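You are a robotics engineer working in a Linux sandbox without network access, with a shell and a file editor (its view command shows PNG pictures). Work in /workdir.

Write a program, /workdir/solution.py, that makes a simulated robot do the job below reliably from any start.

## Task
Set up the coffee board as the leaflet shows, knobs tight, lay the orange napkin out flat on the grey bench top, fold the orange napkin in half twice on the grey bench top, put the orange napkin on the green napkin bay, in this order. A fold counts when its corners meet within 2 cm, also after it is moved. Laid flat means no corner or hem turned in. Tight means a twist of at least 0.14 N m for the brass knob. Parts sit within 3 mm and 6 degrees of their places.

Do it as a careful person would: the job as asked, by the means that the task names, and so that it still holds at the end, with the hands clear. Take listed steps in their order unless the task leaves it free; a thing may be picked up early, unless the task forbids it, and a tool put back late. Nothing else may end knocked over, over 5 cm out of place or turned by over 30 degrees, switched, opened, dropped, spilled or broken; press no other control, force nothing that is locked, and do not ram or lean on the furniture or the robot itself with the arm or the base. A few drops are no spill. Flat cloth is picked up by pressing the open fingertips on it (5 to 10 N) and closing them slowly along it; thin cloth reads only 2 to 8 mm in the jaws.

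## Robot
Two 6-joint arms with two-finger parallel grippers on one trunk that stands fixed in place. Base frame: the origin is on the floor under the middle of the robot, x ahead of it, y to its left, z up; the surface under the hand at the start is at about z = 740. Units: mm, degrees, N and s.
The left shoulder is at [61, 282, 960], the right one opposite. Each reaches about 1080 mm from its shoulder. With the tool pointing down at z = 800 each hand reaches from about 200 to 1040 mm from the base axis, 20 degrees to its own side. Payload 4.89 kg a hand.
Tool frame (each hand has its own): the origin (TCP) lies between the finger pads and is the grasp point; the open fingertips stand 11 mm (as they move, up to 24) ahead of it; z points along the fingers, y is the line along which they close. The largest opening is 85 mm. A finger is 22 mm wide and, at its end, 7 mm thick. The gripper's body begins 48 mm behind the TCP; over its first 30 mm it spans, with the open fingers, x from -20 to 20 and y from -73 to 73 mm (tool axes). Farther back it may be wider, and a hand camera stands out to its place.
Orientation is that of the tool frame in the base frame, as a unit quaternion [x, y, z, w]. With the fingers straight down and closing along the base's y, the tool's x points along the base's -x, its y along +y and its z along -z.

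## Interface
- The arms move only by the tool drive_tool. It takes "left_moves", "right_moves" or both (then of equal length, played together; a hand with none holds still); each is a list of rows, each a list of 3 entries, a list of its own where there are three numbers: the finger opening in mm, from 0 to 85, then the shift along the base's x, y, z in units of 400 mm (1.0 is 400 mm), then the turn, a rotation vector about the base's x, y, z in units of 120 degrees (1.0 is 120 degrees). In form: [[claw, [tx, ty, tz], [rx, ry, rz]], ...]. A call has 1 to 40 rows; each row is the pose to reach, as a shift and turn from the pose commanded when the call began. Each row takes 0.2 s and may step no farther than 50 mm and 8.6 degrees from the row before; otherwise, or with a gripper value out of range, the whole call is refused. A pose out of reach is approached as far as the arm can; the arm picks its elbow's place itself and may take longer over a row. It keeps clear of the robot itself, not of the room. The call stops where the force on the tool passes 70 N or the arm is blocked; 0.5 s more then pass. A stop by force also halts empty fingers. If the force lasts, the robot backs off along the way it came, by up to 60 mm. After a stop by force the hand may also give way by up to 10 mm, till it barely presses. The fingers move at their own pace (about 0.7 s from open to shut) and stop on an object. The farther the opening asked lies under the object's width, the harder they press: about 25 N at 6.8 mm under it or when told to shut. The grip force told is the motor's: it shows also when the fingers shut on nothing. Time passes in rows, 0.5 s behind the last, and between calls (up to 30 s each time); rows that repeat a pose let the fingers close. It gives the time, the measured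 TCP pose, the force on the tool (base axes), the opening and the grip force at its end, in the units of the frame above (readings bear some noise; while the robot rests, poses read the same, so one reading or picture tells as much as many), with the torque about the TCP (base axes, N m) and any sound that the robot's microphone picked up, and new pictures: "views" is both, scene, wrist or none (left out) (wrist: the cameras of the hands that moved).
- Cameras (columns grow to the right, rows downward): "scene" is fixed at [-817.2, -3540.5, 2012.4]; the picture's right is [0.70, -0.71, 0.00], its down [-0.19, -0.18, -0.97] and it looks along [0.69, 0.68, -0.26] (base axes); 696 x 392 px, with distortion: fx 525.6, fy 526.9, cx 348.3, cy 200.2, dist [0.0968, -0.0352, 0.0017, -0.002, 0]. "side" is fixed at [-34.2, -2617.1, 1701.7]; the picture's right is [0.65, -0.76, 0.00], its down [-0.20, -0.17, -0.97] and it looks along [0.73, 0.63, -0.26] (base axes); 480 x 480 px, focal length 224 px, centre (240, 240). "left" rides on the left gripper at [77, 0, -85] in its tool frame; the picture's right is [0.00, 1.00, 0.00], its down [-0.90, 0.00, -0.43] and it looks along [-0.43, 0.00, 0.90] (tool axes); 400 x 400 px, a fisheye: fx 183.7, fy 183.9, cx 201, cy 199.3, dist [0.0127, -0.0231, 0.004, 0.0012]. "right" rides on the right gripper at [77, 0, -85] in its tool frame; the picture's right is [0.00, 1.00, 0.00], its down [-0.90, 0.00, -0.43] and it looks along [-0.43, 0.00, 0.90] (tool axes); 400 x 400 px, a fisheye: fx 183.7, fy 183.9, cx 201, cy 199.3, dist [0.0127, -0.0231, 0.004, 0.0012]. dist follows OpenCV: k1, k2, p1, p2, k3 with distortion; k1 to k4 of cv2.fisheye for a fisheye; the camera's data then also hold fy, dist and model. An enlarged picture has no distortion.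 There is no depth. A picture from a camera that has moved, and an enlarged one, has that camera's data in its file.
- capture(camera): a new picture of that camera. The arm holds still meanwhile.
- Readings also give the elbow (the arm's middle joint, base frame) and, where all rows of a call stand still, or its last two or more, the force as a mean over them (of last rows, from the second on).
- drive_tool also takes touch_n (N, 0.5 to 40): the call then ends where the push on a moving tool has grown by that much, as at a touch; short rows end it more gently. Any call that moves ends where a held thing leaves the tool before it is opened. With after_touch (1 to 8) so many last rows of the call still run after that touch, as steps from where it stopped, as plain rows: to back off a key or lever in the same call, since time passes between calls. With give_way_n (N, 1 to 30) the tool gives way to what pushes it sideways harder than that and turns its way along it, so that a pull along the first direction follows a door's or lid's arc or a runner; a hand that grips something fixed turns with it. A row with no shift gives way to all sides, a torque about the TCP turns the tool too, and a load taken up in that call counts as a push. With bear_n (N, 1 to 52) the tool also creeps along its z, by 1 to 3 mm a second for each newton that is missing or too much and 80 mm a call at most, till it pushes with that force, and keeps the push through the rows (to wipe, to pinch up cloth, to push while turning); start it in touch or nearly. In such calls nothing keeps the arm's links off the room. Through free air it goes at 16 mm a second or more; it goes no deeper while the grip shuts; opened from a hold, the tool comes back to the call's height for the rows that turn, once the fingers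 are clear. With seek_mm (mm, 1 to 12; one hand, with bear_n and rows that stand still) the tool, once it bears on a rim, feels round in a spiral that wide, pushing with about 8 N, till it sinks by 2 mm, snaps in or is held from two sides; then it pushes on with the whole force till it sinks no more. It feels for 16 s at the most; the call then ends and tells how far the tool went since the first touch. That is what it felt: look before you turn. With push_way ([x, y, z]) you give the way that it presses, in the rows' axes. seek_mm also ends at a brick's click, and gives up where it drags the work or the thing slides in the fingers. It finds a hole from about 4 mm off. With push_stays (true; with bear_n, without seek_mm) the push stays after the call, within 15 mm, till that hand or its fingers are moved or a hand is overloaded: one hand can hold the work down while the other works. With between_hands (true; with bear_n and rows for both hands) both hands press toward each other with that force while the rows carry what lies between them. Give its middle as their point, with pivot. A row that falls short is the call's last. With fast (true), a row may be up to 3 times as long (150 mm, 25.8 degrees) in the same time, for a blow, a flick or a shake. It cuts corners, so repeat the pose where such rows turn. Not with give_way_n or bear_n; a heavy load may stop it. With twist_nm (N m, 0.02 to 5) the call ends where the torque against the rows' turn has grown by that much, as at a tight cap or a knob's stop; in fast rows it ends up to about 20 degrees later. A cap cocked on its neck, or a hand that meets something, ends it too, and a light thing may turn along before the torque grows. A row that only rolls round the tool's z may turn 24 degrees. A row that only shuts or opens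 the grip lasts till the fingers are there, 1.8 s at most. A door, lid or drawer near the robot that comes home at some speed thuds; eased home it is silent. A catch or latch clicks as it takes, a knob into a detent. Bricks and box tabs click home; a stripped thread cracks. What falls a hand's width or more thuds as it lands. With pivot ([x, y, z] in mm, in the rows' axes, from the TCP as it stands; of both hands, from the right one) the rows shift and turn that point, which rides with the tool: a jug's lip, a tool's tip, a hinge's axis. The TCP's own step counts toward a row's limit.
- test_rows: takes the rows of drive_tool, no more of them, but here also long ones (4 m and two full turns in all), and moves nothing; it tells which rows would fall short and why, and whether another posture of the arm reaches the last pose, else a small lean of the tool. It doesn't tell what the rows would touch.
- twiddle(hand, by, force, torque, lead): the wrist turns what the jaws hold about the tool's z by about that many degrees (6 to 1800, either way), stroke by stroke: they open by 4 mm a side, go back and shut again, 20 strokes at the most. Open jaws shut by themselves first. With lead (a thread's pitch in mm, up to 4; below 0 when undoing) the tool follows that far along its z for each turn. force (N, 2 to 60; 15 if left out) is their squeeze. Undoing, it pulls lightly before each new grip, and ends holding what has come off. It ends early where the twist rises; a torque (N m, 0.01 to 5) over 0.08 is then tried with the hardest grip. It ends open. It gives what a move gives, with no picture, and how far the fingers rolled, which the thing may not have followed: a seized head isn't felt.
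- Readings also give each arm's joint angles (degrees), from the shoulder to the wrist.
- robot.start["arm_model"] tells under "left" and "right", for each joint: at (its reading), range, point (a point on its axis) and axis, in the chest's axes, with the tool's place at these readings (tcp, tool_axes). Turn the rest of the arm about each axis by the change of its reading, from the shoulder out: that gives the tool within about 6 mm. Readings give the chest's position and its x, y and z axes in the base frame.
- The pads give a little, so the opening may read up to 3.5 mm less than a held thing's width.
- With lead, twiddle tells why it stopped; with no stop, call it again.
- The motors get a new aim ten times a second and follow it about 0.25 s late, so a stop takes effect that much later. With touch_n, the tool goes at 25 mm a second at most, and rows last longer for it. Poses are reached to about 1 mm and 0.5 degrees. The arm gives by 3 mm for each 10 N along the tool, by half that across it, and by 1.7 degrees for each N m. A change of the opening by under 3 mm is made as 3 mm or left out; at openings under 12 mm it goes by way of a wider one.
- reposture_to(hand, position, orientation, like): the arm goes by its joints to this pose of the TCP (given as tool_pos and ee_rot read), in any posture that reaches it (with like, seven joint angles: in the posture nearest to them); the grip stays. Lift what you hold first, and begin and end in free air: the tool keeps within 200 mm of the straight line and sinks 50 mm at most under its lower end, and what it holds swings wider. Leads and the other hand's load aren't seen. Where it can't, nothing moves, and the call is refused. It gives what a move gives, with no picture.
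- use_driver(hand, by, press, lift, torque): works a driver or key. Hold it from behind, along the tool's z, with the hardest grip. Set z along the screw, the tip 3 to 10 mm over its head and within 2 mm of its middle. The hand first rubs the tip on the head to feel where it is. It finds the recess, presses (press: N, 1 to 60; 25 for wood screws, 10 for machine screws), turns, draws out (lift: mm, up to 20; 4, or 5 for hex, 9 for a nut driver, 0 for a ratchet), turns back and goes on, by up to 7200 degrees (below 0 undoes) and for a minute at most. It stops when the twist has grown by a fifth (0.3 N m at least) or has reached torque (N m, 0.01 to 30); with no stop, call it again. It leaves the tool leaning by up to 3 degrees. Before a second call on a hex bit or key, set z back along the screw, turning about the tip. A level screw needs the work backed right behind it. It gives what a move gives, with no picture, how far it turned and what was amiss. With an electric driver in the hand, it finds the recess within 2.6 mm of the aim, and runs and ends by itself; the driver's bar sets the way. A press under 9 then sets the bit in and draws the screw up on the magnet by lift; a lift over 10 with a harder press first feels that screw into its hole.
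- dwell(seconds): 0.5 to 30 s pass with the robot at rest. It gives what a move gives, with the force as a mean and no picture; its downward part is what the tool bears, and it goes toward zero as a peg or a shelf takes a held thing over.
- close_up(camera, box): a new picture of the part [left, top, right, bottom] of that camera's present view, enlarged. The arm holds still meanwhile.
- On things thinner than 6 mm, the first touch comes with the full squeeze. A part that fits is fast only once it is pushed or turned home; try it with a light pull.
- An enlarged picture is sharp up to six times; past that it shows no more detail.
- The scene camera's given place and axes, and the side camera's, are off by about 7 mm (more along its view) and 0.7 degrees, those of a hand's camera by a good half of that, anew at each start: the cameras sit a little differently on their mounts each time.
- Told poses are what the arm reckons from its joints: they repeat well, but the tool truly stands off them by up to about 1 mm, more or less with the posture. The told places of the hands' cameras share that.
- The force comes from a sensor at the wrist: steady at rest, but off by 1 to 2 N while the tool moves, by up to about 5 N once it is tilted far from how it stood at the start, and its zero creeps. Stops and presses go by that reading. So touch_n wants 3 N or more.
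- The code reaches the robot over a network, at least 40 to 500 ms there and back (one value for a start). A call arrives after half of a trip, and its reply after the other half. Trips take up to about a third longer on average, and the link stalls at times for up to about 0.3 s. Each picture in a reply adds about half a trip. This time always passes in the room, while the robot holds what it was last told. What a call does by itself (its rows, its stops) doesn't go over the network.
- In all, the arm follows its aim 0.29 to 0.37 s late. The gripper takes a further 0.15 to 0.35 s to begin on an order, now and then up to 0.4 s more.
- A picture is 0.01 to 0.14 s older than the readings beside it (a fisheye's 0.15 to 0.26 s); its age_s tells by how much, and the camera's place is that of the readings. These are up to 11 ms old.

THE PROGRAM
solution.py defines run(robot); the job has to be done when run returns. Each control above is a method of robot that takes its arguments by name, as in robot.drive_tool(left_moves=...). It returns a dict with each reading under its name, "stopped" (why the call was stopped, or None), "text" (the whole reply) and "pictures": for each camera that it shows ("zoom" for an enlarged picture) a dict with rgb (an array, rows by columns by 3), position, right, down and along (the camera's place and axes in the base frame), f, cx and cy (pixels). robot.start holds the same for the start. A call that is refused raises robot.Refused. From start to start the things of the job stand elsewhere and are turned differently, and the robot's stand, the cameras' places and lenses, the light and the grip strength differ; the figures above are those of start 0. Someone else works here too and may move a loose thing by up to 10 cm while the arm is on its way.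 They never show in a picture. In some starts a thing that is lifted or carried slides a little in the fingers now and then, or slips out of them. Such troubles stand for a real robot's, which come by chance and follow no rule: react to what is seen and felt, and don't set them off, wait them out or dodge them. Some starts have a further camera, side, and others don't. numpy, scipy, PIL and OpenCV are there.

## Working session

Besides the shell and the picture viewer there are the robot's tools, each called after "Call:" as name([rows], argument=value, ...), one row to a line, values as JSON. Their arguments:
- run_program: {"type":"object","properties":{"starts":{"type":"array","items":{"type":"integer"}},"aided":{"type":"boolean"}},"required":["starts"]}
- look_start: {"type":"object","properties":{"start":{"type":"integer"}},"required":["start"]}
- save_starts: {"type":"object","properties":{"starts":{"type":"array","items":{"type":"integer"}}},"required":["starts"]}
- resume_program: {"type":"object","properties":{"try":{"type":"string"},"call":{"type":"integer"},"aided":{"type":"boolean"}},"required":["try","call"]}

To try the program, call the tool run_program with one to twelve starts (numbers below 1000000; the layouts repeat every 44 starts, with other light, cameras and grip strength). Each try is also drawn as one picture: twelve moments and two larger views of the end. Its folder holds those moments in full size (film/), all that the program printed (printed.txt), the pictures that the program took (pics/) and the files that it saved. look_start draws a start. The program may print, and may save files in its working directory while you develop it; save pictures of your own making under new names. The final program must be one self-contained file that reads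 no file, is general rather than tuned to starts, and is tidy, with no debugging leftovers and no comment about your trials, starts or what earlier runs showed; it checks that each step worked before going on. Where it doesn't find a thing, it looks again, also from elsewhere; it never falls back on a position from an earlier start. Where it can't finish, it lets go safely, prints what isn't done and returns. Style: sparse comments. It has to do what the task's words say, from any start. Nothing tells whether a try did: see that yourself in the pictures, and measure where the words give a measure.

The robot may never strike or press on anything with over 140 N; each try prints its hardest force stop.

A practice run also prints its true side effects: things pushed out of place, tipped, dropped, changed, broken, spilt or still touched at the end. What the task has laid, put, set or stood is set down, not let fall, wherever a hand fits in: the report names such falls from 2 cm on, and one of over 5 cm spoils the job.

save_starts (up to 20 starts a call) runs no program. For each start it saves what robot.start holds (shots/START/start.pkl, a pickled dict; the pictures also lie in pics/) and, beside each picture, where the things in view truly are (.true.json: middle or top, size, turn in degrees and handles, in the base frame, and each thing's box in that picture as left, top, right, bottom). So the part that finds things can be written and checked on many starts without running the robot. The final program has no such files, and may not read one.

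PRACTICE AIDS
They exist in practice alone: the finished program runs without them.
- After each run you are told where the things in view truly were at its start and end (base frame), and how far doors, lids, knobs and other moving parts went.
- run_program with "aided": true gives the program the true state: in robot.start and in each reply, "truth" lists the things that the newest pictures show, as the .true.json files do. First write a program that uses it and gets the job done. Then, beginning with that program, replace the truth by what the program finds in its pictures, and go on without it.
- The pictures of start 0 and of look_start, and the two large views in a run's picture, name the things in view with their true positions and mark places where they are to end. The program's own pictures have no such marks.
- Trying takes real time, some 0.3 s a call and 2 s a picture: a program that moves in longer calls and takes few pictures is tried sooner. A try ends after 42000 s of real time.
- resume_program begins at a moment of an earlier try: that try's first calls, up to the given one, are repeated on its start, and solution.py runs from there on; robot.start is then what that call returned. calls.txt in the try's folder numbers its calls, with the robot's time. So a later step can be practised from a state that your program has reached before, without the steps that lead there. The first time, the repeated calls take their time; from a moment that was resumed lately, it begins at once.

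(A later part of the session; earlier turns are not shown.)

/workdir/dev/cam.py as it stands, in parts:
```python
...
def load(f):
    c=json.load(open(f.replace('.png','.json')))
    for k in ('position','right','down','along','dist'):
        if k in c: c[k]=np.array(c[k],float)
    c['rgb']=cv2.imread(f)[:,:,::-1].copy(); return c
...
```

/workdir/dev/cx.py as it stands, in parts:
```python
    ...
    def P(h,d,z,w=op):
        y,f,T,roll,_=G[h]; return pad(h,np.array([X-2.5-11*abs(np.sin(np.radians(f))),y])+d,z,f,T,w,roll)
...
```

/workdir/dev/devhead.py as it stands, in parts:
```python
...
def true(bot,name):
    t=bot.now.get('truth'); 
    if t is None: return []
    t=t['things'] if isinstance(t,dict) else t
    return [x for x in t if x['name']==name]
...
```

```bash
cd /workdir && cat src/h_cloth.py dev/cx.py dev/c12.py dev/c13.py
```

```text
# ---------------------------------------------------------------- handling cloth

SIDE = 270.0


def fingertips(point, height=0.0, tilt=0.0, yaw=0.0, opening=0.0):
    """The TCP that puts the fingertips this high over a point of the bench."""
    return at(point, BENCH + height + 11 * abs(np.sin(np.radians(tilt)))) - frame(yaw, tilt).apply(tip(opening) * UP)


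def bulk(hand, pos, turn, opening):
    """The hand, wrist and forearm as balls (x, y, z, radius)."""
    rot, half = frame(*turn), opening / 2
    balls = np.array([(0, 0, 10, 14 + half), (0, 0, -35, 36 + half), (0, 32, -70, 40), (0, -32, -70, 40), (-35, 0, -100, 28),
                      (45, 0, -100, 28), (80, 0, -100, 26), (0, 0, -150, 48), (0, 0, -hand.length, 64)], float)
    balls[:, :3] = rot.apply(balls[:, :3]) + pos
    joint = hand.posture(pos, rot)[3]
    back = unit(hand.base + 450 * UP - joint)
    arm = [(*point, 62) for point in ((joint + balls[-1, :3]) / 2, joint, joint + 110 * back, joint + 220 * back)]
    return np.r_[balls, arm]


def hands_apart(poses, opening):
    """The gap between the two arms in these poses."""
    a, b = (bulk(hand, pos, turn, opening) for hand, (pos, turn) in poses.items())
    return (norm(a[:, None, :3] - b[:, :3]) - a[:, None, 3] - b[:, 3]).min()


def drive_all(bot, stops, **options):
    if len(stops) == 2:
        return bot.together(stops[bot.left], stops[bot.right], **options)
    (hand, own), = stops.items()
    return hand.go(*own, **options)


def squeeze(hands, openings, **options):
    """Works the fingers through these openings while the hands stay where they are."""
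    for hand in hands:
        hand.claw = float(openings[-1])
    rows = [[float(opening), [0, 0, 0], [0, 0, 0]] for opening in openings]
    return hand.bot.call("drive_tool", **{hand.name + "_moves": rows for hand in hands}, **options)


def has_cloth(hand):
    return hand.claw == 0 and 0.7 < hand.width < 14


def pinch(scene, nips, opening, force=7, by=6):
    """Presses the open fingertips on the cloth and closes them along it; nips gives each hand its point and yaw."""
    for hand in sorted(nips, key=lambda hand: hand.side):
        point, yaw = nips[hand]
        if norm((hand.pos - point)[:2]) > 30 or abs(wrap(hand.turn[0] - yaw)) > 30:
            travel(scene, hand, fingertips(point, 70), (yaw, 0), opening)
    guarded(drive_all(scene.bot, {hand: [(fingertips(point, 25), (yaw, 0), opening), (fingertips(point, 4, opening=opening),), (None,)]
                                  for hand, (point, yaw) in nips.items()}, step=25))
    squeeze(nips, [opening] * 4 + list(np.arange(opening - by, 0, -by)) + [0, 0], bear_n=force)
    drive_all(scene.bot, {hand: [(hand.pos + 14 * UP,), (None,)] for hand in nips}, step=7)
    return [hand for hand in nips if has_cloth(hand)]


def let_go(hands, opening=20.0):
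    squeeze(hands, [opening] * 3)
    drive_all(hands[0].bot, {hand: [(hand.pos + 20 * UP,), (hand.pos + 70 * UP,)] for hand in hands}, step=20)


def span(bot):
    """Middle, facing and distance of the two hands."""
    across = at(bot.left.pos - bot.right.pos, 0)
    return (bot.left.pos + bot.right.pos) / 2, heading(across) - 90, norm(across)


def carry(bot, stops, step=35.0, **options):
    """Moves the cloth between the hands through stops (middle, fingertip height, facing, distance)."""
    middle, facing, apart = span(bot)
    now, paths, first = np.r_[middle[:2], middle[2] - tip(0) - BENCH, facing, apart], {hand: [] for hand in bot.hands}, facing
    for middle, height, facing, apart in stops:
        goal = np.r_[middle[:2], height, now[3] + wrap(facing - now[3]), apart]
        count = int(abs(goal[3] - now[3]) / 12) + 1
        for state in np.linspace(now, goal, count + 1)[1:]:
            for hand in bot.hands:
                point = at(state, 0) + hand.side * state[4] / 2 * way(state[3] + 90)
                paths[hand].append((fingertips(point, state[2]), (hand.turn[0] + state[3] - first, 0)))
        now = goal
    return drive_all(bot, paths, step=step, **options)
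def nap(b,tag=''):
    if not true(b,'orange napkin'): picture(b.right)
    if not true(b,'orange napkin'): picture(b.left)
    t=true(b,'orange napkin')[0]; C=np.array(t['own_corners'],float)
    if tag: log(tag,'t',int(b.now['time']),str((C-[0,0,740]).astype(int).tolist()).replace(' ',''),'sides',*norm(C-np.roll(C,-1,0)).round().astype(int),'open',t['lies_open'],'top',int(t['top_z']-740))
    return C
SH=[0]
def save(im,tag):
    cv2.putText(im,tag,(2,20),0,.7,(0,0,0),2); SH[0]+=1; cv2.imwrite(f's{SH[0]:02d}.png',im)
def mark(v,c,tag,reach=200):
    b=v.hand.bot; g=Grid.around(c,reach,reach/200); im=v.sample(v.project(g.points(741)))[::-1,::-1,::-1].astype(np.uint8).copy()
    C=nap(b,tag); keep('nap',v,C)
    for i,p in enumerate(C):
        q=400-g.cells(v.lift(v.project(p),741))[::-1]; q=tuple(int(x) for x in q); cv2.circle(im,q,2,(255,0,0),-1); cv2.putText(im,f'{i}:{int(p[2]-740)}',q,0,.55,(255,0,0))
    save(im,f"{tag} {true(b,'orange napkin')[0]['lies_open']}"); return C
def shot(sc,c,tag,reach=200,h=None):
    h=h or sc.bot.right; park(sc,h.other); travel(sc,h,at(c,1060)+[35,0,0],(0,0),85)
    return mark(close_up(h,ring(at(c,740),reach)),c,tag,reach)
def peek(h,p,tag,r=35):
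    v=close_up(h,np.r_[ring(p,r),[p+r*UP]]); save(v.rgb[::-1,::-1,::-1].astype(np.uint8).copy(),tag)
def ends(C):
    o=np.argsort(-C[:,0]); far=C[o[:2]]; near=C[o[2:]]; return far[np.argsort(-far[:,1])],near[np.argsort(-near[:,1])]
def side(b,c,tag,r=230,cam='scene'):
    if not hasattr(b,'fixed'): b.fixed={}
    if cam not in b.fixed: b.fixed[cam]=b.call('capture',camera=cam)['pictures'][cam]
    d=b.fixed[cam]; l=np.column_stack([d[k] for k in('right','down','along')]).T@(np.array(c,float)-d['position'])
    u=l[:2]/l[2]*d['f']+[d['cx'],d['cy']]; h=r/l[2]*d['f']*np.array([1.78,1])
    im=b.call('close_up',camera=cam,box=[int(x) for x in np.r_[u-h,u+h]])['pictures']['zoom']['rgb']
    save(cv2.resize(np.asarray(im)[:,153:543,::-1].astype(np.uint8),(400,400)),tag)
def pinch2(sc,nips,opening,force=7,by=4):
    """nips: hand -> (point,yaw,tilt,creep)"""
    b=sc.bot
    for h in sorted(nips,key=lambda h:h.side):
        p,yaw,tilt,_=nips[h]
        if norm((h.pos-p)[:2])>45 or abs(wrap(h.turn[0]-yaw))>30 or abs(h.turn[1]-tilt)>10: travel(sc,h,fingertips(p,60,tilt,yaw),(yaw,tilt),opening)
    guarded(drive_all(b,{h:[(fingertips(p,25,t,y),(y,t),opening),(fingertips(p,3,t,y,opening),),(None,)] for h,(p,y,t,_) in nips.items()},step=25))
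    ws=[opening]*5+list(np.arange(opening-by,by/2,-by))+[0]*4
    rows={h.name+'_moves':[[float(w),list(np.array(n[3],float)*(1-w/opening)/400),[0,0,0]] for w in ws] for h,n in nips.items()}
    t0=b.now['time']; r=b.call('drive_tool',**rows,bear_n=force,push_way=[0,0,-1])
    for h in nips: h.claw=0.0
    w0=[h.width for h in nips]; f0=[h.force.tolist() for h in nips]
    drive_all(b,{h:[(h.pos+14*UP,),(None,)] for h in nips},step=7)
    log('  pinch dt',round(b.now['time']-t0,1),w0,[h.width for h in nips],f0,[h.force.tolist() for h in nips],r['stopped'])
    return [h for h in nips if has_cloth(h)]
def tips(h): return h.pos+h.rot.apply(tip(0)*UP)
def sweep(b,stops,step=35,**o):
    """stops: list of {hand:(point,height,yaw,tilt)}"""
    return drive_all(b,{h:[(fingertips(s[h][0],s[h][1],s[h][3],s[h][2]),(s[h][2],s[h][3])) for s in stops] for h in stops[0]},step=step,**o)
def hem(sc,C,pair,al,ins,op,creep=1.0,tilt=0,force=7):
    L,R=sc.bot.hands; e=unit(at(pair[0]-pair[1],0)); n=np.cross(e,UP); n=n*np.sign(n@(C.mean(0)-pair[0]))
    N={h:(p-h.side*e*al+n*(ins+11*np.cos(np.radians(tilt))*(tilt!=0)),heading(e)-90,tilt,-h.side*e*op/2*creep) for h,p in zip((L,R),pair)}
    got=pinch2(sc,N,op,force); C=nap(sc.bot)
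    log('   ',(al,ins,op,creep,tilt),'corner rel',*[(np.array([n,h.side*e,UP])@(C[norm(C-h.pos).argmin()]-tips(h))).round() for h in (L,R)],'W',int(span(sc.bot)[2]))
    return len(got)==2
def taut(b,most=35):
    e=unit(at(b.left.pos-b.right.pos,0)); W=span(b)[2]
    r=b.call('drive_tool',**{h.name+'_moves':[[0,list(e*h.side*k*2/400),[0,0,0]] for k in range(1,most//2+1)] for h in b.hands},touch_n=3)
    log('  taut',int(W),int(span(b)[2]),b.left.force[1],b.right.force[1],b.left.width,b.right.width,(r['stopped'] or '')[:20]); return span(b)[2]
def pose(p,z,turn): return (at(p,BENCH+z)-frame(*turn).apply(tip(0)*UP),turn)
def slide(sc,pins,force=4,op=30):
    """pins: hand -> (point,yaw,goal,goal yaw)"""
    b=sc.bot
    for h in sorted(pins,key=lambda h:h.side):
        p,yaw,_,_=pins[h]; travel(sc,h,fingertips(p,50),(yaw,0),op)
    guarded(drive_all(b,{h:[(fingertips(p,3,0,y,op),),(None,)] for h,(p,y,_,_) in pins.items()},step=25))
    n=int(max(max(norm((g-p)[:2])/10,abs(gy-y)/6) for p,y,g,gy in pins.values()))+1
    ss=[0]*3+list(np.arange(1,n+1)/n)+[1,1]
    r=b.call('drive_tool',**{h.name+'_moves':[[op,list(at(g-p,0)*s/400),[0,0,(gy-y)*s/120]] for s in ss] for h,(p,y,g,gy) in pins.items()},bear_n=force)
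    for h,(p,y,g,gy) in pins.items(): h.turn[0]+=gy-y
    log('  slide',[h.force for h in pins],r['stopped'])
    drive_all(b,{h:[(h.pos+15*UP,),(h.pos+60*UP,)] for h in pins},step=15)
def face(sc,X,ys,rolls,op=50):
    b=sc.bot
    r=drive_all(b,{h:[pose((X-30,y),120,(0,45,rolls[h]/2))+(op,),pose((X-60,y),90,(0,90,rolls[h])),pose((X-60,y),1,(0,90,rolls[h])),(None,),(None,)] for h,y in ys.items()})
    log('  level',r['stopped'],[(tips(h).round(),b.now[h.name+'_joint angles']) for h in ys])
    for h in ys: save(picture(h).rgb[:,:,::-1].astype(np.uint8).copy(),'hand')
    r=drive_all(b,{h:[pose((X-4,y),1,(0,90,rolls[h])),(None,)] for h,y in ys.items()},step=12)
    squeeze(ys,[0,0]); log('  faces',r['stopped'],[(h.width,h.force) for h in ys]); nap(b,'gripped')
def st(b,p,h,f,t,W,toe=0): return {k:(at(p,0)+k.side*W/2*way(f+90),h,f+k.side*toe,t) for k in b.hands}
def tang(sc,C,pair,d,op,creep=1.0,force=7):
    L,R=sc.bot.hands; e=unit(at(pair[0]-pair[1],0)); n=np.cross(e,UP); n=n*np.sign(n@(C.mean(0)-pair[0])); toe=-45*np.sign(n[0])
    N={h:(p+(n-h.side*e)*d*.707,heading(e)-90+h.side*toe,0,-h.side*e*op/2*creep*.7) for h,p in zip((L,R),pair)}
    got=pinch2(sc,N,op,force); C=nap(sc.bot)
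    log('   tang',(d,op),'corner rel',*[(np.array([n,h.side*e,UP])@(C[norm(C-h.pos).argmin()]-tips(h))).round() for h in (L,R)],'W',int(span(sc.bot)[2]))
    return len(got)==2,toe
def unpinch(b,creeps,op,force,by=4):
    ws=[0]*3+[12]*2+list(np.arange(12+by,op+1,by)); ws+=[ws[-1]]*2
    r=b.call('drive_tool',**{h.name+'_moves':[[float(w),list(np.array(c,float)*w/op/400),[0,0,0]] for w in ws] for h,c in creeps.items()},bear_n=force)
    for h in creeps: h.claw=float(ws[-1])
    log('  unpinch',op,force,[(h.force,(h.pos[2]-tip(op)-740).round(1)) for h in creeps],r['stopped']); nap(b,'  pressed')
    drive_all(b,{h:[(h.pos+12*UP,),(h.pos+60*UP,)] for h in creeps},step=10)
def sidehem(sc,C,pair,al,ins,op,force=7):
    L,R=sc.bot.hands; e=unit(at(pair[0]-pair[1],0)); n=np.cross(e,UP); n=n*np.sign(n@(C.mean(0)-pair[0]))
    N={h:(p-h.side*e*ins+n*al,heading(e)-90+h.side*90,0,n*op/2) for h,p in zip((L,R),pair)}
    got=pinch2(sc,N,op,force); C=nap(sc.bot)
    log('   side',(al,ins,op),'corner rel',*[(np.array([n,h.side*e,UP])@(C[norm(C-h.pos).argmin()]-tips(h))).round() for h in (L,R)],'W',int(span(sc.bot)[2]))
    return len(got)==2
def one(h,pts,step=30,**o):
    return h.go(*[(fingertips(p,z),(y,0)) for p,z,y in pts],step=step,**o)
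def dab(b,spots,force=8):
    """spots: hand -> (point,yaw)"""
    drive_all(b,{h:[(fingertips(p,35),(y,0),0),(None,),(fingertips(p,12),),(fingertips(p,1),),(None,)] for h,(p,y) in spots.items()},step=30)
    squeeze(spots,[0]*3,bear_n=force)
    drive_all(b,{h:[(fingertips(p,35),)] for h,(p,y) in spots.items()},step=18)
def two(b,stops,W,t,step=30,**o):
    """stops: (middle,height,facing)"""
    return sweep(b,[{k:(at(p,0)+k.side*W/2*way(f+90),h,f-k.side*90,t) for k in b.hands} for p,h,f in stops],step,**o)
def rel(b,C,f):
    m=(tips(b.left)+tips(b.right))/2; log('    rel',str((np.array([way(f),way(f+90),UP])@(C-m).T).T.round().astype(int).tolist()).replace(' ',''))
def spread(b,tag):
    C=nap(b); d=norm(C[:,None]-C); log(tag,'spread',int(d.max()),'mean',C.mean(0).round(),str((C-C.mean(0)).round().astype(int).tolist()).replace(' ',''),true(b,'orange napkin')[0]['lies_open']); return C
def pad(h,p,z,f=0,T=55,w=0,roll=None):
    """pose that puts the lower pad's tip at p, height z"""
    turn=(f,T,SROLL[h.name] if roll is None else roll); zz=frame(f,T).apply(UP); d=frame(f,T).apply([1,0,0])
    return (at(p,BENCH+z)-zz*tip(w)-d*w/2,turn,w)
SROLL={'left':90,'right':-90}
SC=[1]
def scoop(b,X,ys,f=-55,T=52,op=46,deep=-34,roll=None):
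    x=X-2.5-11*abs(np.sin(np.radians(f))); P=lambda h,dx,z,w=op:pad(h,(x+dx,ys[h]),z,f,T,w,roll)
    r=drive_all(b,{h:[P(h,-45,30),P(h,-45,deep),(None,),P(h,0,deep),(None,),(None,)] for h in ys},step=20)
    log('  under',r['stopped'],[(tips(h).round(),h.force) for h in ys]); 
    for h in ys: peek(h,at((X-12,ys[h]),735),'under',40)
    r=drive_all(b,{h:[P(h,0,3),(None,)]+[P(h,dx,5,w) for dx,w in ((2,34),(4,22),(5,12),(5,0),(5,0),(5,0),(5,0))] for h in ys},step=8)
    C=nap(b); log('  scoop',r['stopped'],[(h.width,h.force,(frame(f,T).inv().apply(C[norm(C-tips(h)).argsort()[:SC[0]]]-tips(h))).round().tolist()) for h in ys])
    for h in ys: peek(h,at((X-12,ys[h]),748),'held',40)
    return all(has_cloth(h) for h in ys)
def pair(b,stops,W,f=-55,step=30,**o):
    """stops: (middle,height,tilt[,yaw])"""
    return drive_all(b,{h:[pad(h,at(s[0],0)+h.side*W/2*way(90),s[1],(s+(f,))[3],s[2]) for s in stops] for h in b.hands},step=step,**o)
def scoop(b,X,G,op=66,deep=-32):
    """G: hand -> (y,yaw,T,roll,(dx,dy) standoff)"""
    def P(h,d,z,w=op):
        y,f,T,roll,_=G[h]; return pad(h,np.array([X-2.5-11*abs(np.sin(np.radians(f))),y])+d,z,f,T,w,roll)
    O=np.zeros(2); S={h:np.array(G[h][4],float) for h in G}
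    r=drive_all(b,{h:[P(h,S[h],60),(None,)] for h in G},step=40); log('  over',r['stopped'],[norm(h.pos-P(h,S[h],60)[0]).round() for h in G])
    r=drive_all(b,{h:[P(h,S[h],deep),(None,),P(h,O,deep),(None,),(None,)] for h in G},step=15)
    log('  under',r['stopped'],[(norm(h.pos-P(h,O,deep)[0]).round(),h.force) for h in G]); nap(b,'under')
    for h in G: peek(h,at((X-12,G[h][0]),735),'under',40)
    r=drive_all(b,{h:[P(h,O,2),(None,),(None,)] for h in G},step=8); nap(b,'risen')
    for h in G: peek(h,at((X-12,G[h][0]),745),'risen',40)
    r=drive_all(b,{h:[P(h,O,4,w) for w in (56,46,36,28,20,12,0,0,0,0)] for h in G},step=8)
    C=nap(b); log('  scoop',r['stopped'],[(h.width,h.force,(frame(*G[h][1:3]).inv().apply(C[norm(C-tips(h)).argsort()[:SC[0]]]-tips(h))).round().tolist()) for h in G])
    for h in G: peek(h,at((X-12,G[h][0]),748),'held',40)
    return all(has_cloth(h) for h in G)
def P2(h,p,z,T=62,w=0,f=76): return pad(h,p,z,-h.side*f,T,w,-h.side*90)
def scoop(b,X,ys,T=62,op=72,deep=-44,ins=26,look=0):
    x=X-17; P=lambda h,dy,z,w=op:P2(h,(x,ys[h]+h.side*dy),z,T,w)
    r=drive_all(b,{h:[P(h,25,50),(None,)] for h in ys},step=40)
    r=drive_all(b,{h:[P(h,25,deep),P(h,-ins,deep),(None,),(None,)] for h in ys},step=15)
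    log('  under',r['stopped'],[(norm(h.pos-P(h,-ins,deep)[0]).round(),h.force) for h in ys]); nap(b,'under')
    r=drive_all(b,{h:[P(h,-ins,0),(None,),(None,)] for h in ys},step=8); nap(b,'risen')
    for h in ys: look and peek(h,at((X-12,ys[h]),750),'risen',40)
    r=drive_all(b,{h:[P(h,-ins,2,w) for w in (60,48,36,24,12,0,0,0,0)] for h in ys},step=8)
    C=nap(b); log('  scoop',r['stopped'],[(h.width,h.force,(frame(*h.turn[:2]).inv().apply(C[norm(C-tips(h)).argsort()[:SC[0]]]-tips(h))).round().tolist()) for h in ys])
    for h in ys: look and peek(h,at((X-12,ys[h]),750),'held',40)
    return all(has_cloth(h) for h in ys)
def pair(b,stops,W,step=30,w=0,**o):
    """stops: (x,y,height,tilt)"""
    return drive_all(b,{h:[P2(h,(x,y+h.side*W/2),z,T,w) for x,y,z,T in stops] for h in b.hands},step=step,**o)
def raw(h,tag='hand'): save(picture(h).rgb[::-1,::-1,::-1].astype(np.uint8).copy(),tag)
def slide2(sc,m,f,goal,g,W,force=4,op=30):
    b=sc.bot; pt=lambda h,s:m+(goal-m)*s+h.side*W/2*way(f+(g-f)*s+90); y0=f+0
    for h in (b.right,b.left): travel(sc,h,fingertips(pt(h,0),50),(f,0),op)
    guarded(drive_all(b,{h:[(fingertips(pt(h,0),3,0,0,op),),(None,)] for h in b.hands},step=25))
    n=int(max(max(norm(pt(h,1)-pt(h,0))/10 for h in b.hands),abs(g-f)/6))+1
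    ss=[0]*3+list(np.arange(1,n+1)/n)+[1,1]
    r=b.call('drive_tool',**{h.name+'_moves':[[op,list(at(pt(h,s)-pt(h,0),0)/400),[0,0,(g-f)*s/120]] for s in ss] for h in b.hands},bear_n=force)
    for h in b.hands: h.turn[0]+=g-f
    log('  slide',[h.force for h in b.hands],r['stopped'],[norm((h.pos-pt(h,1))[:2]).round() for h in b.hands])
    drive_all(b,{h:[(h.pos+15*UP,),(h.pos+60*UP,)] for h in b.hands},step=15)
def P3(h,p,z,a,T=62,w=0): return pad(h,p,z,-h.side*(76+28*a/180),T,w,-h.side*(90+a*165/180))
def over(b,stops,W,step=25,w=0,d=None,**o):
    """stops: (x,y,height,flip,tilt)"""
    return drive_all(b,{h:[P3(h,np.array([x,y+h.side*W/2])+(d[h] if d else 0),z,a,T,w) for x,y,z,a,T in stops] for h in b.hands},step=step,**o)
def drape(b,X,y,W,tag,T=62,n=1):
    L,R=b.hands
    pair(b,[(X+10,y,60,T)]*2,W); W+=-span(b)[2]+taut(b)-3
    pair(b,[(X+80,y,180,T),(X+110,y,285,T),(X-30,y,285,T),(X-35,y,215,T),(X-35,y,215,T)],W); C=nap(b,'hang')
    if n==2: side(b,(420,y,840),'hang',170)
    pair(b,[(X+20,y,205,T),(X+100,y,160,T),(X+172,y,115,T),(X+172,y,115,T)],W,step=25); C=nap(b,'laid'); side(b,(520,y,800),'laid',150)
    low=np.argsort(C[:,2])[:2]; high=np.argsort(C[:,2])[2:]; x=X+75
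    gap=lambda C:C[low].mean(0)-C[high].mean(0)
    if n==2: gap=lambda C:(C[low].mean(0)-C[high].mean(0))
    y+=gap(C)[1]*.6
    pair(b,[(X+135,y,112,T),(x,y,75,T),(x,y,75,T)],W,step=25); C=nap(b,'half'); g=gap(C); y+=g[1]; x+=g[0]
    pair(b,[(x+22,y,45,T),(x+8,y,26,T),(x+8,y,26,T)],W,step=15); C=nap(b,'near'); g=gap(C); y+=g[1]; x+=g[0]+8
    for h in b.hands: raw(h)
    pair(b,[(x,y,14,T),(x,y,14,T)],W,step=8); nap(b,'placed')
    pair(b,[(x,y,14,T)]*4,W,w=16); pair(b,[(x,y,24,T)]*2,W+100,w=16,step=10); nap(b,'free')
    drive_all(b,{h:[(h.pos+80*UP,),(h.pos+150*UP,(0,0,0))] for h in b.hands})
def ready(b,X,ys):
    drive_all(b,{h:[pad(h,(X+10,y+h.side*60),110,-h.side*41,25,54,-h.side*45)] for h,y in ys.items()})
def run(robot):
    b,sc=restore(robot,STATES[11]); L,R=b.hands; X=425; T=62
    C=nap(b,'edge'); o=np.argsort(C[:,0]); y=C[o[:2],1].mean(); ys={L:y,R:y-128}; SC[0]=2; ready(b,X,ys)
    if not scoop(b,X,ys,ins=23): return
    y-=64; W=82; low=o[2:]; high=o[:2]; gap=lambda C:C[low].mean(0)-C[high].mean(0)
    over(b,[(X-12,y,40,15,T),(X,y,90,45,T),(X+20,y,130,80,T),(X+20,y,130,80,T)],W); C=nap(b,'top'); side(b,(500,y,800),'top',150)
    for h in b.hands: raw(h)
    x=C[low,0].mean()
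    over(b,[(x-95,y,118,110,T),(x-45,y,82,140,T),(x-45,y,82,140,T)],W); C=nap(b,'half'); side(b,(500,y,800),'half',150); g=gap(C); x=x-45+g[0]; y+=g[1]
    for h in b.hands: raw(h)
    over(b,[(x-12,y,40,170,T),(x-6,y,28,180,T),(x-6,y,28,180,T)],W,step=15); C=nap(b,'near'); g=gap(C); x+=g[0]-6; y+=g[1]
    for h in b.hands: raw(h)
    over(b,[(x,y,17,180,T)]*2,W,step=8); nap(b,'placed')
    over(b,[(x,y,17,180,T)]*4,W,w=18); over(b,[(x,y,27,180,T)]*2,W+100,w=18,step=10); nap(b,'free')
    drive_all(b,{h:[(h.pos+130*UP,),(h.pos+190*UP,(0,0,0))] for h in b.hands})
    C=shot(sc,(X+120,y,740),'fold2',120); spread(b,'fold2')
def drape(b,X,y,W,tag,T=62,n=1):
    L,R=b.hands
    pair(b,[(X+10,y,60,T)]*2,W); W+=-span(b)[2]+taut(b)-3
    pair(b,[(X+80,y,180,T),(X+110,y,285,T),(X-30,y,285,T),(X-35,y,215,T),(X-35,y,215,T)],W); C=nap(b,'hang')
    if n==2: side(b,(420,y,840),'hang',170)
    pair(b,[(X+20,y,205,T),(X+100,y,160,T),(X+172,y,115,T),(X+172,y,115,T)],W,step=25); C=nap(b,'laid'); side(b,(520,y,800),'laid',150)
    low=np.argsort(C[:,2])[:2]; high=np.argsort(C[:,2])[2:]; x=X+75
    gap=lambda C:C[low].mean(0)-C[high].mean(0)
    if n==2: gap=lambda C:(C[low].mean(0)-C[high].mean(0))
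    y+=gap(C)[1]*.6
    pair(b,[(X+135,y,112,T),(x,y,75,T),(x,y,75,T)],W,step=25); C=nap(b,'half'); g=gap(C); y+=g[1]; x+=g[0]
    pair(b,[(x+22,y,45,T),(x+8,y,26,T),(x+8,y,26,T)],W,step=15); C=nap(b,'near'); g=gap(C); y+=g[1]; x+=g[0]+8
    for h in b.hands: raw(h)
    pair(b,[(x,y,14,T),(x,y,14,T)],W,step=8); nap(b,'placed')
    pair(b,[(x,y,14,T)]*4,W,w=16); pair(b,[(x,y,24,T)]*2,W+100,w=16,step=10); nap(b,'free')
    drive_all(b,{h:[(h.pos+80*UP,),(h.pos+150*UP,(0,0,0))] for h in b.hands})
def ready(b,X,ys):
    drive_all(b,{h:[pad(h,(X+10,y+h.side*60),110,-h.side*41,25,54,-h.side*45)] for h,y in ys.items()})
def run(robot):
    b,sc=restore(robot,STATES[11]); L,R=b.hands; X=425; T=62
    C=spread(b,'folded'); k=at(C.mean(0),740); m=k+[-62,-64,0]
    park(sc,R); travel(sc,L,fingertips(k+[-6,-6,0],50),(0,0),0); dab(b,{L:(k+[-6,-6,0],0)}); spread(b,'dabbed')
    goal=np.array([X-22+64,m[1],740])
    slide(sc,{L:(m,-45,goal+[30,0,0],45)},op=80); C=spread(b,'twisted'); shot(sc,goal,'twisted',120,L)
    k=at(C.mean(0),740); m=k+[62,-64,0]
    slide(sc,{L:(m,45,m+[X-22-k[0],0,0],45)},op=80); C=spread(b,'edge')
    ys={L:C[:,1].mean()}; SC[0]=4; ready(b,X,ys)
    if not scoop(b,X,ys,ins=28,look=1): return
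    bay=sc.one(BOARD).place.world([-98,0,8]); g=bay[:2]+[-62,64-28]; y=ys[L]
    P=lambda p,z,T=62:P2(L,p,z,T)
    L.go(P((X,y-28),60),P((X+30,y-40),140),P((X+30,y),220),(None,),step=30); spread(b,'up'); side(b,L.pos-[0,0,70],'up',130)
    L.go(P((X+60,g[1]),220),P(g+[50,-30],220),(None,),step=40); side(b,L.pos-[0,0,70],'over',150); raw(L)
    L.go(P(g+[50,-30],160),P(g+[25,-15],100),(None,),step=20); side(b,at(bay,790),'touch',150)
    L.go(P(g+[5,-3],50,55),P(g,24,52),(None,),step=15); spread(b,'down'); side(b,at(bay,790),'down',150); log(L.force)
    L.go(*[P2(L,g,24,52,20)]*4,P2(L,g+[-10,45],45,52,20),P2(L,g+[-10,55],120,52,20),step=10); C=spread(b,'free')
    travel(sc,L,fingertips(C.mean(0)+[6,-6,0],60),(0,0),0); k=C.mean(0)+[6,-6,0]
    L.go((fingertips(k,22),),(fingertips(k,14),),(None,),step=10); squeeze([L],[0]*3,bear_n=6); L.go((fingertips(k,70),),step=15); spread(b,'dabbed')
    shot(sc,at(bay,740),'bay',130,L)
```

```bash
cd /workdir && cat dev/devhead.py dev/shim.py dev/states.py dev/s1.py dev/mk.sh dev/last.sh dev/ha.py dev/ed.py dev/sumb.sh dev/mg.py | cut -c1-220; ls runs | tail -30; nproc; free -g
```

```text
# ---- dev only
import time as _time, pickle as _pickle
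_T0=[None]
def log(*a):
    with open('log.txt','a') as f:
        with np.printoptions(precision=2,suppress=True,linewidth=200): print(*[round(x,2) if isinstance(x,float) else x for x in a],file=f)
_N=[0]
def trace(bot,name,args,reply):
    _N[0]+=1
    if _T0[0] is None: _T0[0]=_time.time()
    hs=[h for h in bot.hands if h.name+'_moves' in args or args.get('hand')==h.name or args.get('camera')==h.name]
    o={k:v for k,v in args.items() if not k.endswith('_moves')}
    extra=[l for l in reply['text'].split('\n') if not l.startswith(('time','left_','right_','chest','left joints','right joints'))]
    with open('trace.txt','a') as f:
        print(_N[0],f"t={bot.now['time']} rt={_time.time()-_T0[0]:.0f}",name,o,*[f"{h.name} {h.pos.tolist()} w={h.width} F={h.force.tolist()}" for h in hs if name!='close_up'],'STOP:'+str(reply['stopped']) if reply.get('
def true(bot,name):
    t=bot.now.get('truth'); 
    if t is None: return []
    t=t['things'] if isinstance(t,dict) else t
    return [x for x in t if x['name']==name]
# ---- end dev
_K=[0]
def keep(tag,v,extra=None):
    _K[0]+=1
    with open(f'v{_K[0]:03d}_{tag}.pkl','wb') as f:
        _pickle.dump(dict(tag=tag,hand=v.hand.name,data=dict(v.data),tool=(v.tool[0],v.tool[1].as_quat(),v.tool[2]),extra=extra,mount=v.hand.mount,white=v.hand.white,call=_N[0]),f)
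_NM={'coffee board':'board','coffee dripper':'dripper','mesh filter':'filter','enamel mug':'mug','sugar pot':'sugar pot','milk pot':'milk pot','small water glass':'glass','sugar pot lid':'lid','stand bridge':'bridge','st
def versus(bot,name,place):
    t=bot.now.get('truth')
    if t is None: return ''
    t=t['things'] if isinstance(t,dict) else t
    c=[x for x in t if _NM.get(x['name'])==name and 'centre' in x]
    if not c: return 'no truth'
    x=min(c,key=lambda x:norm(np.array(x['centre'])-place.pos)); p=at(x['centre'],x['foot_top_z'][0])
    if name=='mug': p=p-10.5*way(x['yaw']-90)
    return f"[err {np.round(place.pos-p,1).tolist()} yaw {wrap(place.yaw-x['yaw'],90 if name=='post' else 180):.1f} truetilt {x['tilt']}]"
ARM={'left': {'at': [11.33, 13.51, 0.0, 89.94, 103.45, 90.0, 11.36], 'range': [[-170.0, 170.0], [-95.0, 112.0], [0.0, 0.0], [2.0, 164.0], [-66.0, 273.0], [-170.0, 170.0], [-175.0, 175.0]], 'point': [[60.0, 420.0, 0.0], [
class Shim:
    def __init__(s,robot):
        s.r=robot; st=dict(robot.start); pics={}
        for n in ('left','right'):
            rep=robot.capture(camera=n); st.update(rep); pics[n]=rep['pictures'][n]
        st['pictures']=pics; st.setdefault('arm_model',ARM); s.start=st
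    def __getattr__(s,k): return getattr(s.r,k)
def resumed(robot):
    b=Bot(Shim(robot))
    for h in b.hands:
        h.claw=0.0 if h.width<9 else min(85.0,h.width); z=h.rot.apply(UP); h.turn[0]=heading(h.rot.apply([0,1,0]))-90
        h.turn[1]=round(np.degrees(np.arctan2(z@way(h.turn[0]),-z[2])))
    return b
def restore(robot,state):
    b=resumed(robot); sc=Scene(b); K={k.name:k for k in COUNTS}
    sc.things=[Thing(K[n],Place(p,y)) for n,p,y in state['things']]; sc.fronts=state['fronts']
    for h,(m,w) in zip(b.hands,state['hands']): h.mount=np.array(m); h.white=np.array(w)
    return b,sc
STATES={0: {'things': [('board', [758.23, 264.58, 740.0], -92.99), ('leaflet', [891.1, -100.07, 740.0], -90.64), ('bridge', [802.26, 168.89, 858.0], -93.37), ('filter', [800.79, 169.96, 876.0], -93.05), ('mug', [801.8, 1
import traceback
def run(robot):
    b=Bot(robot); sc=Scene(b)
    try:
        survey(sc)
        log('front',sc.fronts,'t',b.now['time'])
        _pickle.dump([(t.kind.name,t.place.pos,t.place.yaw) for t in sc.things],open('things.pkl','wb'))
        set_up_board(sc)
        log('BOARD DONE',b.now['time'])
        _pickle.dump(dict(things=[(t.kind.name,t.place.pos,t.place.yaw) for t in sc.things],fronts=sc.fronts,cloth=sc.cloth,hands=[(h.mount,h.white) for h in b.hands]),open('state.pkl','wb'))
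        log('STATE',repr(dict(things=[(t.kind.name,t.place.pos.round(2).tolist(),round(float(t.place.yaw),2)) for t in sc.things],fronts=[float(sc.front)],hands=[(h.mount.round(3).tolist(),h.white.tolist()) for h in b.ha
    except Exception as e: log('TROUBLE',traceback.format_exc())
#!/bin/bash
# usage: mk.sh experiment.py  -> solution.py = src + dev helpers + experiment
cd /workdir; cat src/*.py dev/devhead.py "$@" > solution.py; python3 -c "import ast;ast.parse(open('/workdir/solution.py').read())"; date
#!/bin/bash
d=$(ls -d /workdir/runs/* | tail -1); date; cut -c1-220 $d/log.txt; python3 /workdir/dev/mg.py $d/s[0-9]*.png -c ${1:-4} -s ${2:-340}; tail -1 $d/calls.txt
import sys; sys.path.insert(0,'dev')
import pickle,glob,numpy as np
src=''.join(open(f).read() for f in sorted(glob.glob('src/*.py')))+open('dev/devhead.py').read()
exec(src)
class Rb: start=pickle.load(open('shots/11/start.pkl','rb'))
b=Bot(Rb)
def gap(c,F,W,t,op=38,z=0):
    P={h:(fingertips(at(c,0)+h.side*W/2*way(F+90),z,t,F+h.side*90),(F+h.side*90,t)) for h in b.hands}
    return hands_apart(P,op),min(h.posture(P[h][0],frame(*P[h][1]))[0] for h in b.hands),max(abs(h.posture(P[h][0],frame(*P[h][1]))[1]) for h in b.hands)
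if __name__=='__main__':
  for c in ((580,0),(680,-130),(450,-60)):
    print(c)
    for W,t in ((245,0),(112,0),(112,-8),(112,-15)):
        print(W,t,[(F,)+tuple(int(x) for x in gap(c,F,W,t)) for F in (-90,-60,-45,-30,0,30,45,60,90)])
def sub(f,a,b):
    f='/workdir/'+f; s=open(f).read(); assert s.count(a)==1,(f,a,s.count(a)); open(f,'w').write(s.replace(a,b))
#!/bin/bash
for d in runs/$1_start*; do echo "== $d"; grep -h -E '^ trouble|^refind|^ seek|^BOARD|^holder|Lost|Trouble|Error|^missing \[.+\]|^front' $d/log.txt | cut -c1-${2:-170} | uniq -c | head -${3:-14}; done
import sys, cv2, numpy as np
def montage(files,out,cols=4,rot=False,size=None):
    ims=[cv2.imread(f) if isinstance(f,str) else f for f in files]
    if rot: ims=[i[::-1,::-1] for i in ims]
    if size: ims=[cv2.resize(i,(size,int(size*i.shape[0]/i.shape[1])),interpolation=cv2.INTER_AREA if size<i.shape[1] else cv2.INTER_CUBIC) for i in ims]
    H=max(i.shape[0] for i in ims);W=max(i.shape[1] for i in ims)
    cols=min(cols,len(ims));rows=(len(ims)+cols-1)//cols
    M=np.zeros((rows*H,cols*W,3),np.uint8)
    for k,i in enumerate(ims): M[k//cols*H:k//cols*H+i.shape[0],k%cols*W:k%cols*W+i.shape[1]]=i
    cv2.imwrite(out,M)
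if __name__=='__main__':
    import argparse
    a=argparse.ArgumentParser();a.add_argument('f',nargs='+');a.add_argument('-c',type=int,default=4);a.add_argument('-r',action='store_true');a.add_argument('-s',type=int);a.add_argument('-o',default='/workdir/dev/m.png
    a=a.parse_args();montage(a.f,a.o,a.c,a.r,a.s)
024_start11
025_start11
026_start11
027_start11
028_start11
029_start11
030_start11
031_start11
032_start11
033_start11
034_start11
035_start11
036_start11
037_start11
038_start11
039_start11
040_start11
040_start12
041_start11
042_start11
043_start11
044_start11
045_start11
046_start11
047_start11
048_start11
049_start11
050_start11
051_start11
052_start11
2
               total        used        free      shared  buff/cache   available
Mem:               3           0           3           0           0           3
Swap:              0           0           0
```

```bash
cd /workdir && ls shots/3 shots/3/pics; python3 - <<'E'
import json,glob,numpy as np
for s in range(44):
    T={}
    for f in glob.glob(f'shots/{s}/pics/*.true.json')+glob.glob(f'shots/{s}/*.true.json'):
        d=json.load(open(f)); d=d['things'] if isinstance(d,dict) else d
        for x in d: T.setdefault(x['name'],x)
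    if s==3:
        for k in T:
            if 'napkin' in k or 'bench' in k or 'leaf' in k or 'holder' in k or 'rack' in k: print(T[k])
        print(list(T))
E
```

```text
shots/3:
pics
start.pkl

shots/3/pics:
000_left.json
000_left.png
000_left.true.json
000_right.json
000_right.png
000_right.true.json
000_scene.json
000_scene.png
000_scene.true.json
000_side.json
000_side.png
000_side.true.json
{'name': 'orange napkin', 'centre': [613.0, -6.0, 757.0], 'corners': [[516.0, -89.0, 741.0], [597.0, -123.0, 769.0], [687.0, 113.0, 742.0], [675.0, 111.0, 746.0]], 'top_z': 794.0, 'own_corners': [[687.0, 113.0, 742.0], [696.0, 36.0, 741.0], [516.0, -89.0, 741.0], [591.0, 20.0, 774.0]], 'lies_open': 0.3, 'box': [75, 263, 91, 279]}
{'name': 'grey bench top', 'top': [780.0, 150.0, 740.0], 'size': [1290.0, 710.0], 'yaw': -90.0}
{'name': 'green napkin bay', 'top': [709.0, 446.0, 748.0], 'size': [178.0, 180.0], 'yaw': -92.0}
['coffee board', 'stand bridge', 'coffee dripper', 'stand post', 'mesh filter', 'enamel mug', 'sugar pot', 'milk pot', 'small water glass', 'sugar pot lid', 'brass knob', 'orange napkin', 'grey bench top', 'green napkin bay']
```

```bash
cd /workdir && python3 - <<'E'
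import json,glob,numpy as np
for s in range(44):
    T={};P=[]
    for f in glob.glob(f'shots/{s}/pics/*.true.json'):
        d=json.load(open(f)); d=d['things'] if isinstance(d,dict) else d
        for x in d:
            T.setdefault(x['name'],x)
            if x['name']=='stand post' and x['centre'] not in P: P.append(x['centre'])
    be=T.get('grey bench top'); X=be['top'][0]-355; B=T['coffee board']; n=T.get('orange napkin'); by=B['centre'][1]
    C=np.array(n['own_corners']) if n else None
    h=np.mean(P,0) if P else [0,0]
    hy=np.degrees(np.arctan2(P[0][1]-P[1][1],P[0][0]-P[1][0]))%180 if len(P)==2 else -1
    print(s,'X',int(X),'bench y',int(be['top'][1]-645),int(be['top'][1]+645),'board',int(B['centre'][0]-X),int(by),int(B['yaw']),'holder',int(h[0]-X),int(h[1]),int(h[1]-by),int(hy),'nap',(int(n['centre'][0]-X),int(n['centre'][1]),int(n['centre'][1]-by),n['lies_open'],int(n['top_z']-740)) if n else None)
E
```

```text
0 X 475 bench y -595 695 board 284 265 -93 holder 273 -238 -503 80 nap (195, -99, -364, 0.35, 53)
1 X 425 bench y -495 795 board 269 332 -86 holder 338 -114 -446 76 nap (175, -52, -384, 0.31, 48)
2 X 475 bench y -595 695 board 276 244 -91 holder 429 -141 -385 107 nap (155, -192, -436, 0.35, 48)
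3 X 425 bench y -495 795 board 281 348 -92 holder 262 -144 -492 104 nap (188, -6, -354, 0.3, 54)
4 X 525 bench y -595 695 board 258 249 -91 holder 320 -161 -410 78 nap (140, -188, -437, 0.32, 54)
5 X 475 bench y -545 745 board 277 283 -92 holder 296 -207 -490 56 nap (187, -117, -400, 0.35, 58)
6 X 475 bench y -495 795 board 269 375 -93 holder 344 -98 -473 62 nap (128, -75, -450, 0.27, 53)
7 X 425 bench y -395 895 board 290 449 -91 holder 390 -40 -489 92 nap (165, 62, -387, 0.31, 49)
8 X 425 bench y -595 695 board 278 230 -87 holder 477 -205 -435 116 nap (155, -154, -384, 0.29, 59)
9 X 475 bench y -495 795 board 286 381 -93 holder 314 -128 -509 81 nap (125, -72, -453, 0.31, 53)
10 X 475 bench y -445 845 board 279 394 -92 holder 463 -76 -470 116 nap (127, -31, -425, 0.37, 51)
11 X 425 bench y -445 845 board 285 403 -92 holder 457 -102 -505 104 nap (136, -20, -423, 0.27, 56)
12 X 475 bench y -645 645 board 297 204 -91 holder 279 -285 -489 85 nap (182, -128, -332, 0.3, 54)
13 X 425 bench y -595 695 board 298 221 -91 holder 324 -129 -350 103 nap (175, -206, -427, 0.3, 51)
14 X 425 bench y -495 795 board 286 326 -88 holder 455 -121 -447 109 nap (174, -18, -344, 0.25, 73)
15 X 475 bench y -395 895 board 291 414 -90 holder 388 -49 -463 78 nap (142, 22, -392, 0.28, 52)
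16 X 425 bench y -495 795 board 293 345 -91 holder 360 -137 -482 76 nap (128, -49, -394, 0.3, 57)
17 X 425 bench y -445 845 board 273 369 -87 holder 217 -110 -479 101 nap (139, -4, -373, 0.27, 69)
18 X 425 bench y -545 745 board 277 273 -92 holder 460 -166 -439 85 nap (190, -65, -338, 0.28, 50)
19 X 425 bench y -595 695 board 268 238 -89 holder 480 -199 -437 100 nap (182, -170, -408, 0.27, 52)
20 X 475 bench y -445 845 board 274 391 -90 holder 369 -55 -446 83 nap (175, 26, -365, 0.31, 56)
21 X 425 bench y -445 845 board 271 433 -95 holder 430 -43 -476 86 nap (188, -10, -443, 0.26, 60)
22 X 425 bench y -445 845 board 298 378 -90 holder 413 -111 -489 102 nap (169, -11, -389, 0.35, 51)
23 X 425 bench y -445 845 board 289 397 -88 holder 335 -91 -488 111 nap (165, 12, -385, 0.31, 49)
24 X 475 bench y -545 745 board 274 267 -90 holder 356 -215 -482 88 nap (131, -141, -408, 0.34, 55)
25 X 425 bench y -445 845 board 280 390 -90 holder 256 -67 -457 64 nap (172, 5, -385, 0.38, 51)
26 X 425 bench y -495 795 board 292 333 -92 holder 299 -165 -498 90 nap (131, -26, -359, 0.3, 56)
27 X 425 bench y -495 795 board 275 322 -92 holder 361 -155 -477 73 nap (147, -43, -365, 0.35, 53)
28 X 425 bench y -495 795 board 292 329 -89 holder 278 -129 -458 95 nap (145, -62, -391, 0.28, 62)
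29 X 425 bench y -495 795 board 277 349 -89 holder 426 -158 -507 60 nap (151, -95, -444, 0.3, 64)
30 X 425 bench y -395 895 board 267 470 -87 holder 441 -51 -521 72 nap (165, 62, -408, 0.31, 49)
31 X 425 bench y -445 845 board 270 392 -92 holder 463 45 -347 105 nap (186, -23, -415, 0.31, 44)
32 X 425 bench y -595 695 board 292 242 -91 holder 301 -240 -482 119 nap (120, -96, -338, 0.3, 49)
33 X 425 bench y -595 695 board 292 220 -92 holder 467 -142 -362 111 nap (194, -86, -306, 0.27, 61)
34 X 425 bench y -495 795 board 265 350 -92 holder 465 -68 -418 63 nap (177, -32, -382, 0.29, 44)
35 X 425 bench y -545 745 board 297 315 -91 holder 246 -188 -503 88 nap (131, -93, -408, 0.3, 47)
36 X 475 bench y -445 845 board 288 410 -89 holder 256 -67 -477 92 nap (165, 12, -398, 0.31, 49)
37 X 475 bench y -395 895 board 275 401 -87 holder 358 -29 -430 76 nap (117, 21, -380, 0.29, 49)
38 X 425 bench y -595 695 board 271 296 -91 holder 360 -254 -550 55 nap (165, -138, -434, 0.31, 49)
39 X 425 bench y -445 845 board 283 427 -90 holder 240 -93 -520 75 nap (195, 7, -420, 0.34, 53)
40 X 425 bench y -445 845 board 295 391 -91 holder 311 -104 -495 114 nap (148, 10, -381, 0.29, 56)
41 X 425 bench y -395 895 board 279 417 -95 holder 304 26 -391 97 nap (177, 67, -350, 0.31, 59)
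42 X 425 bench y -495 795 board 285 339 -89 holder 373 -109 -448 91 nap (152, -83, -422, 0.28, 50)
43 X 425 bench y -495 795 board 282 360 -85 holder 412 -150 -510 120 nap (169, -70, -430, 0.31, 56)
```

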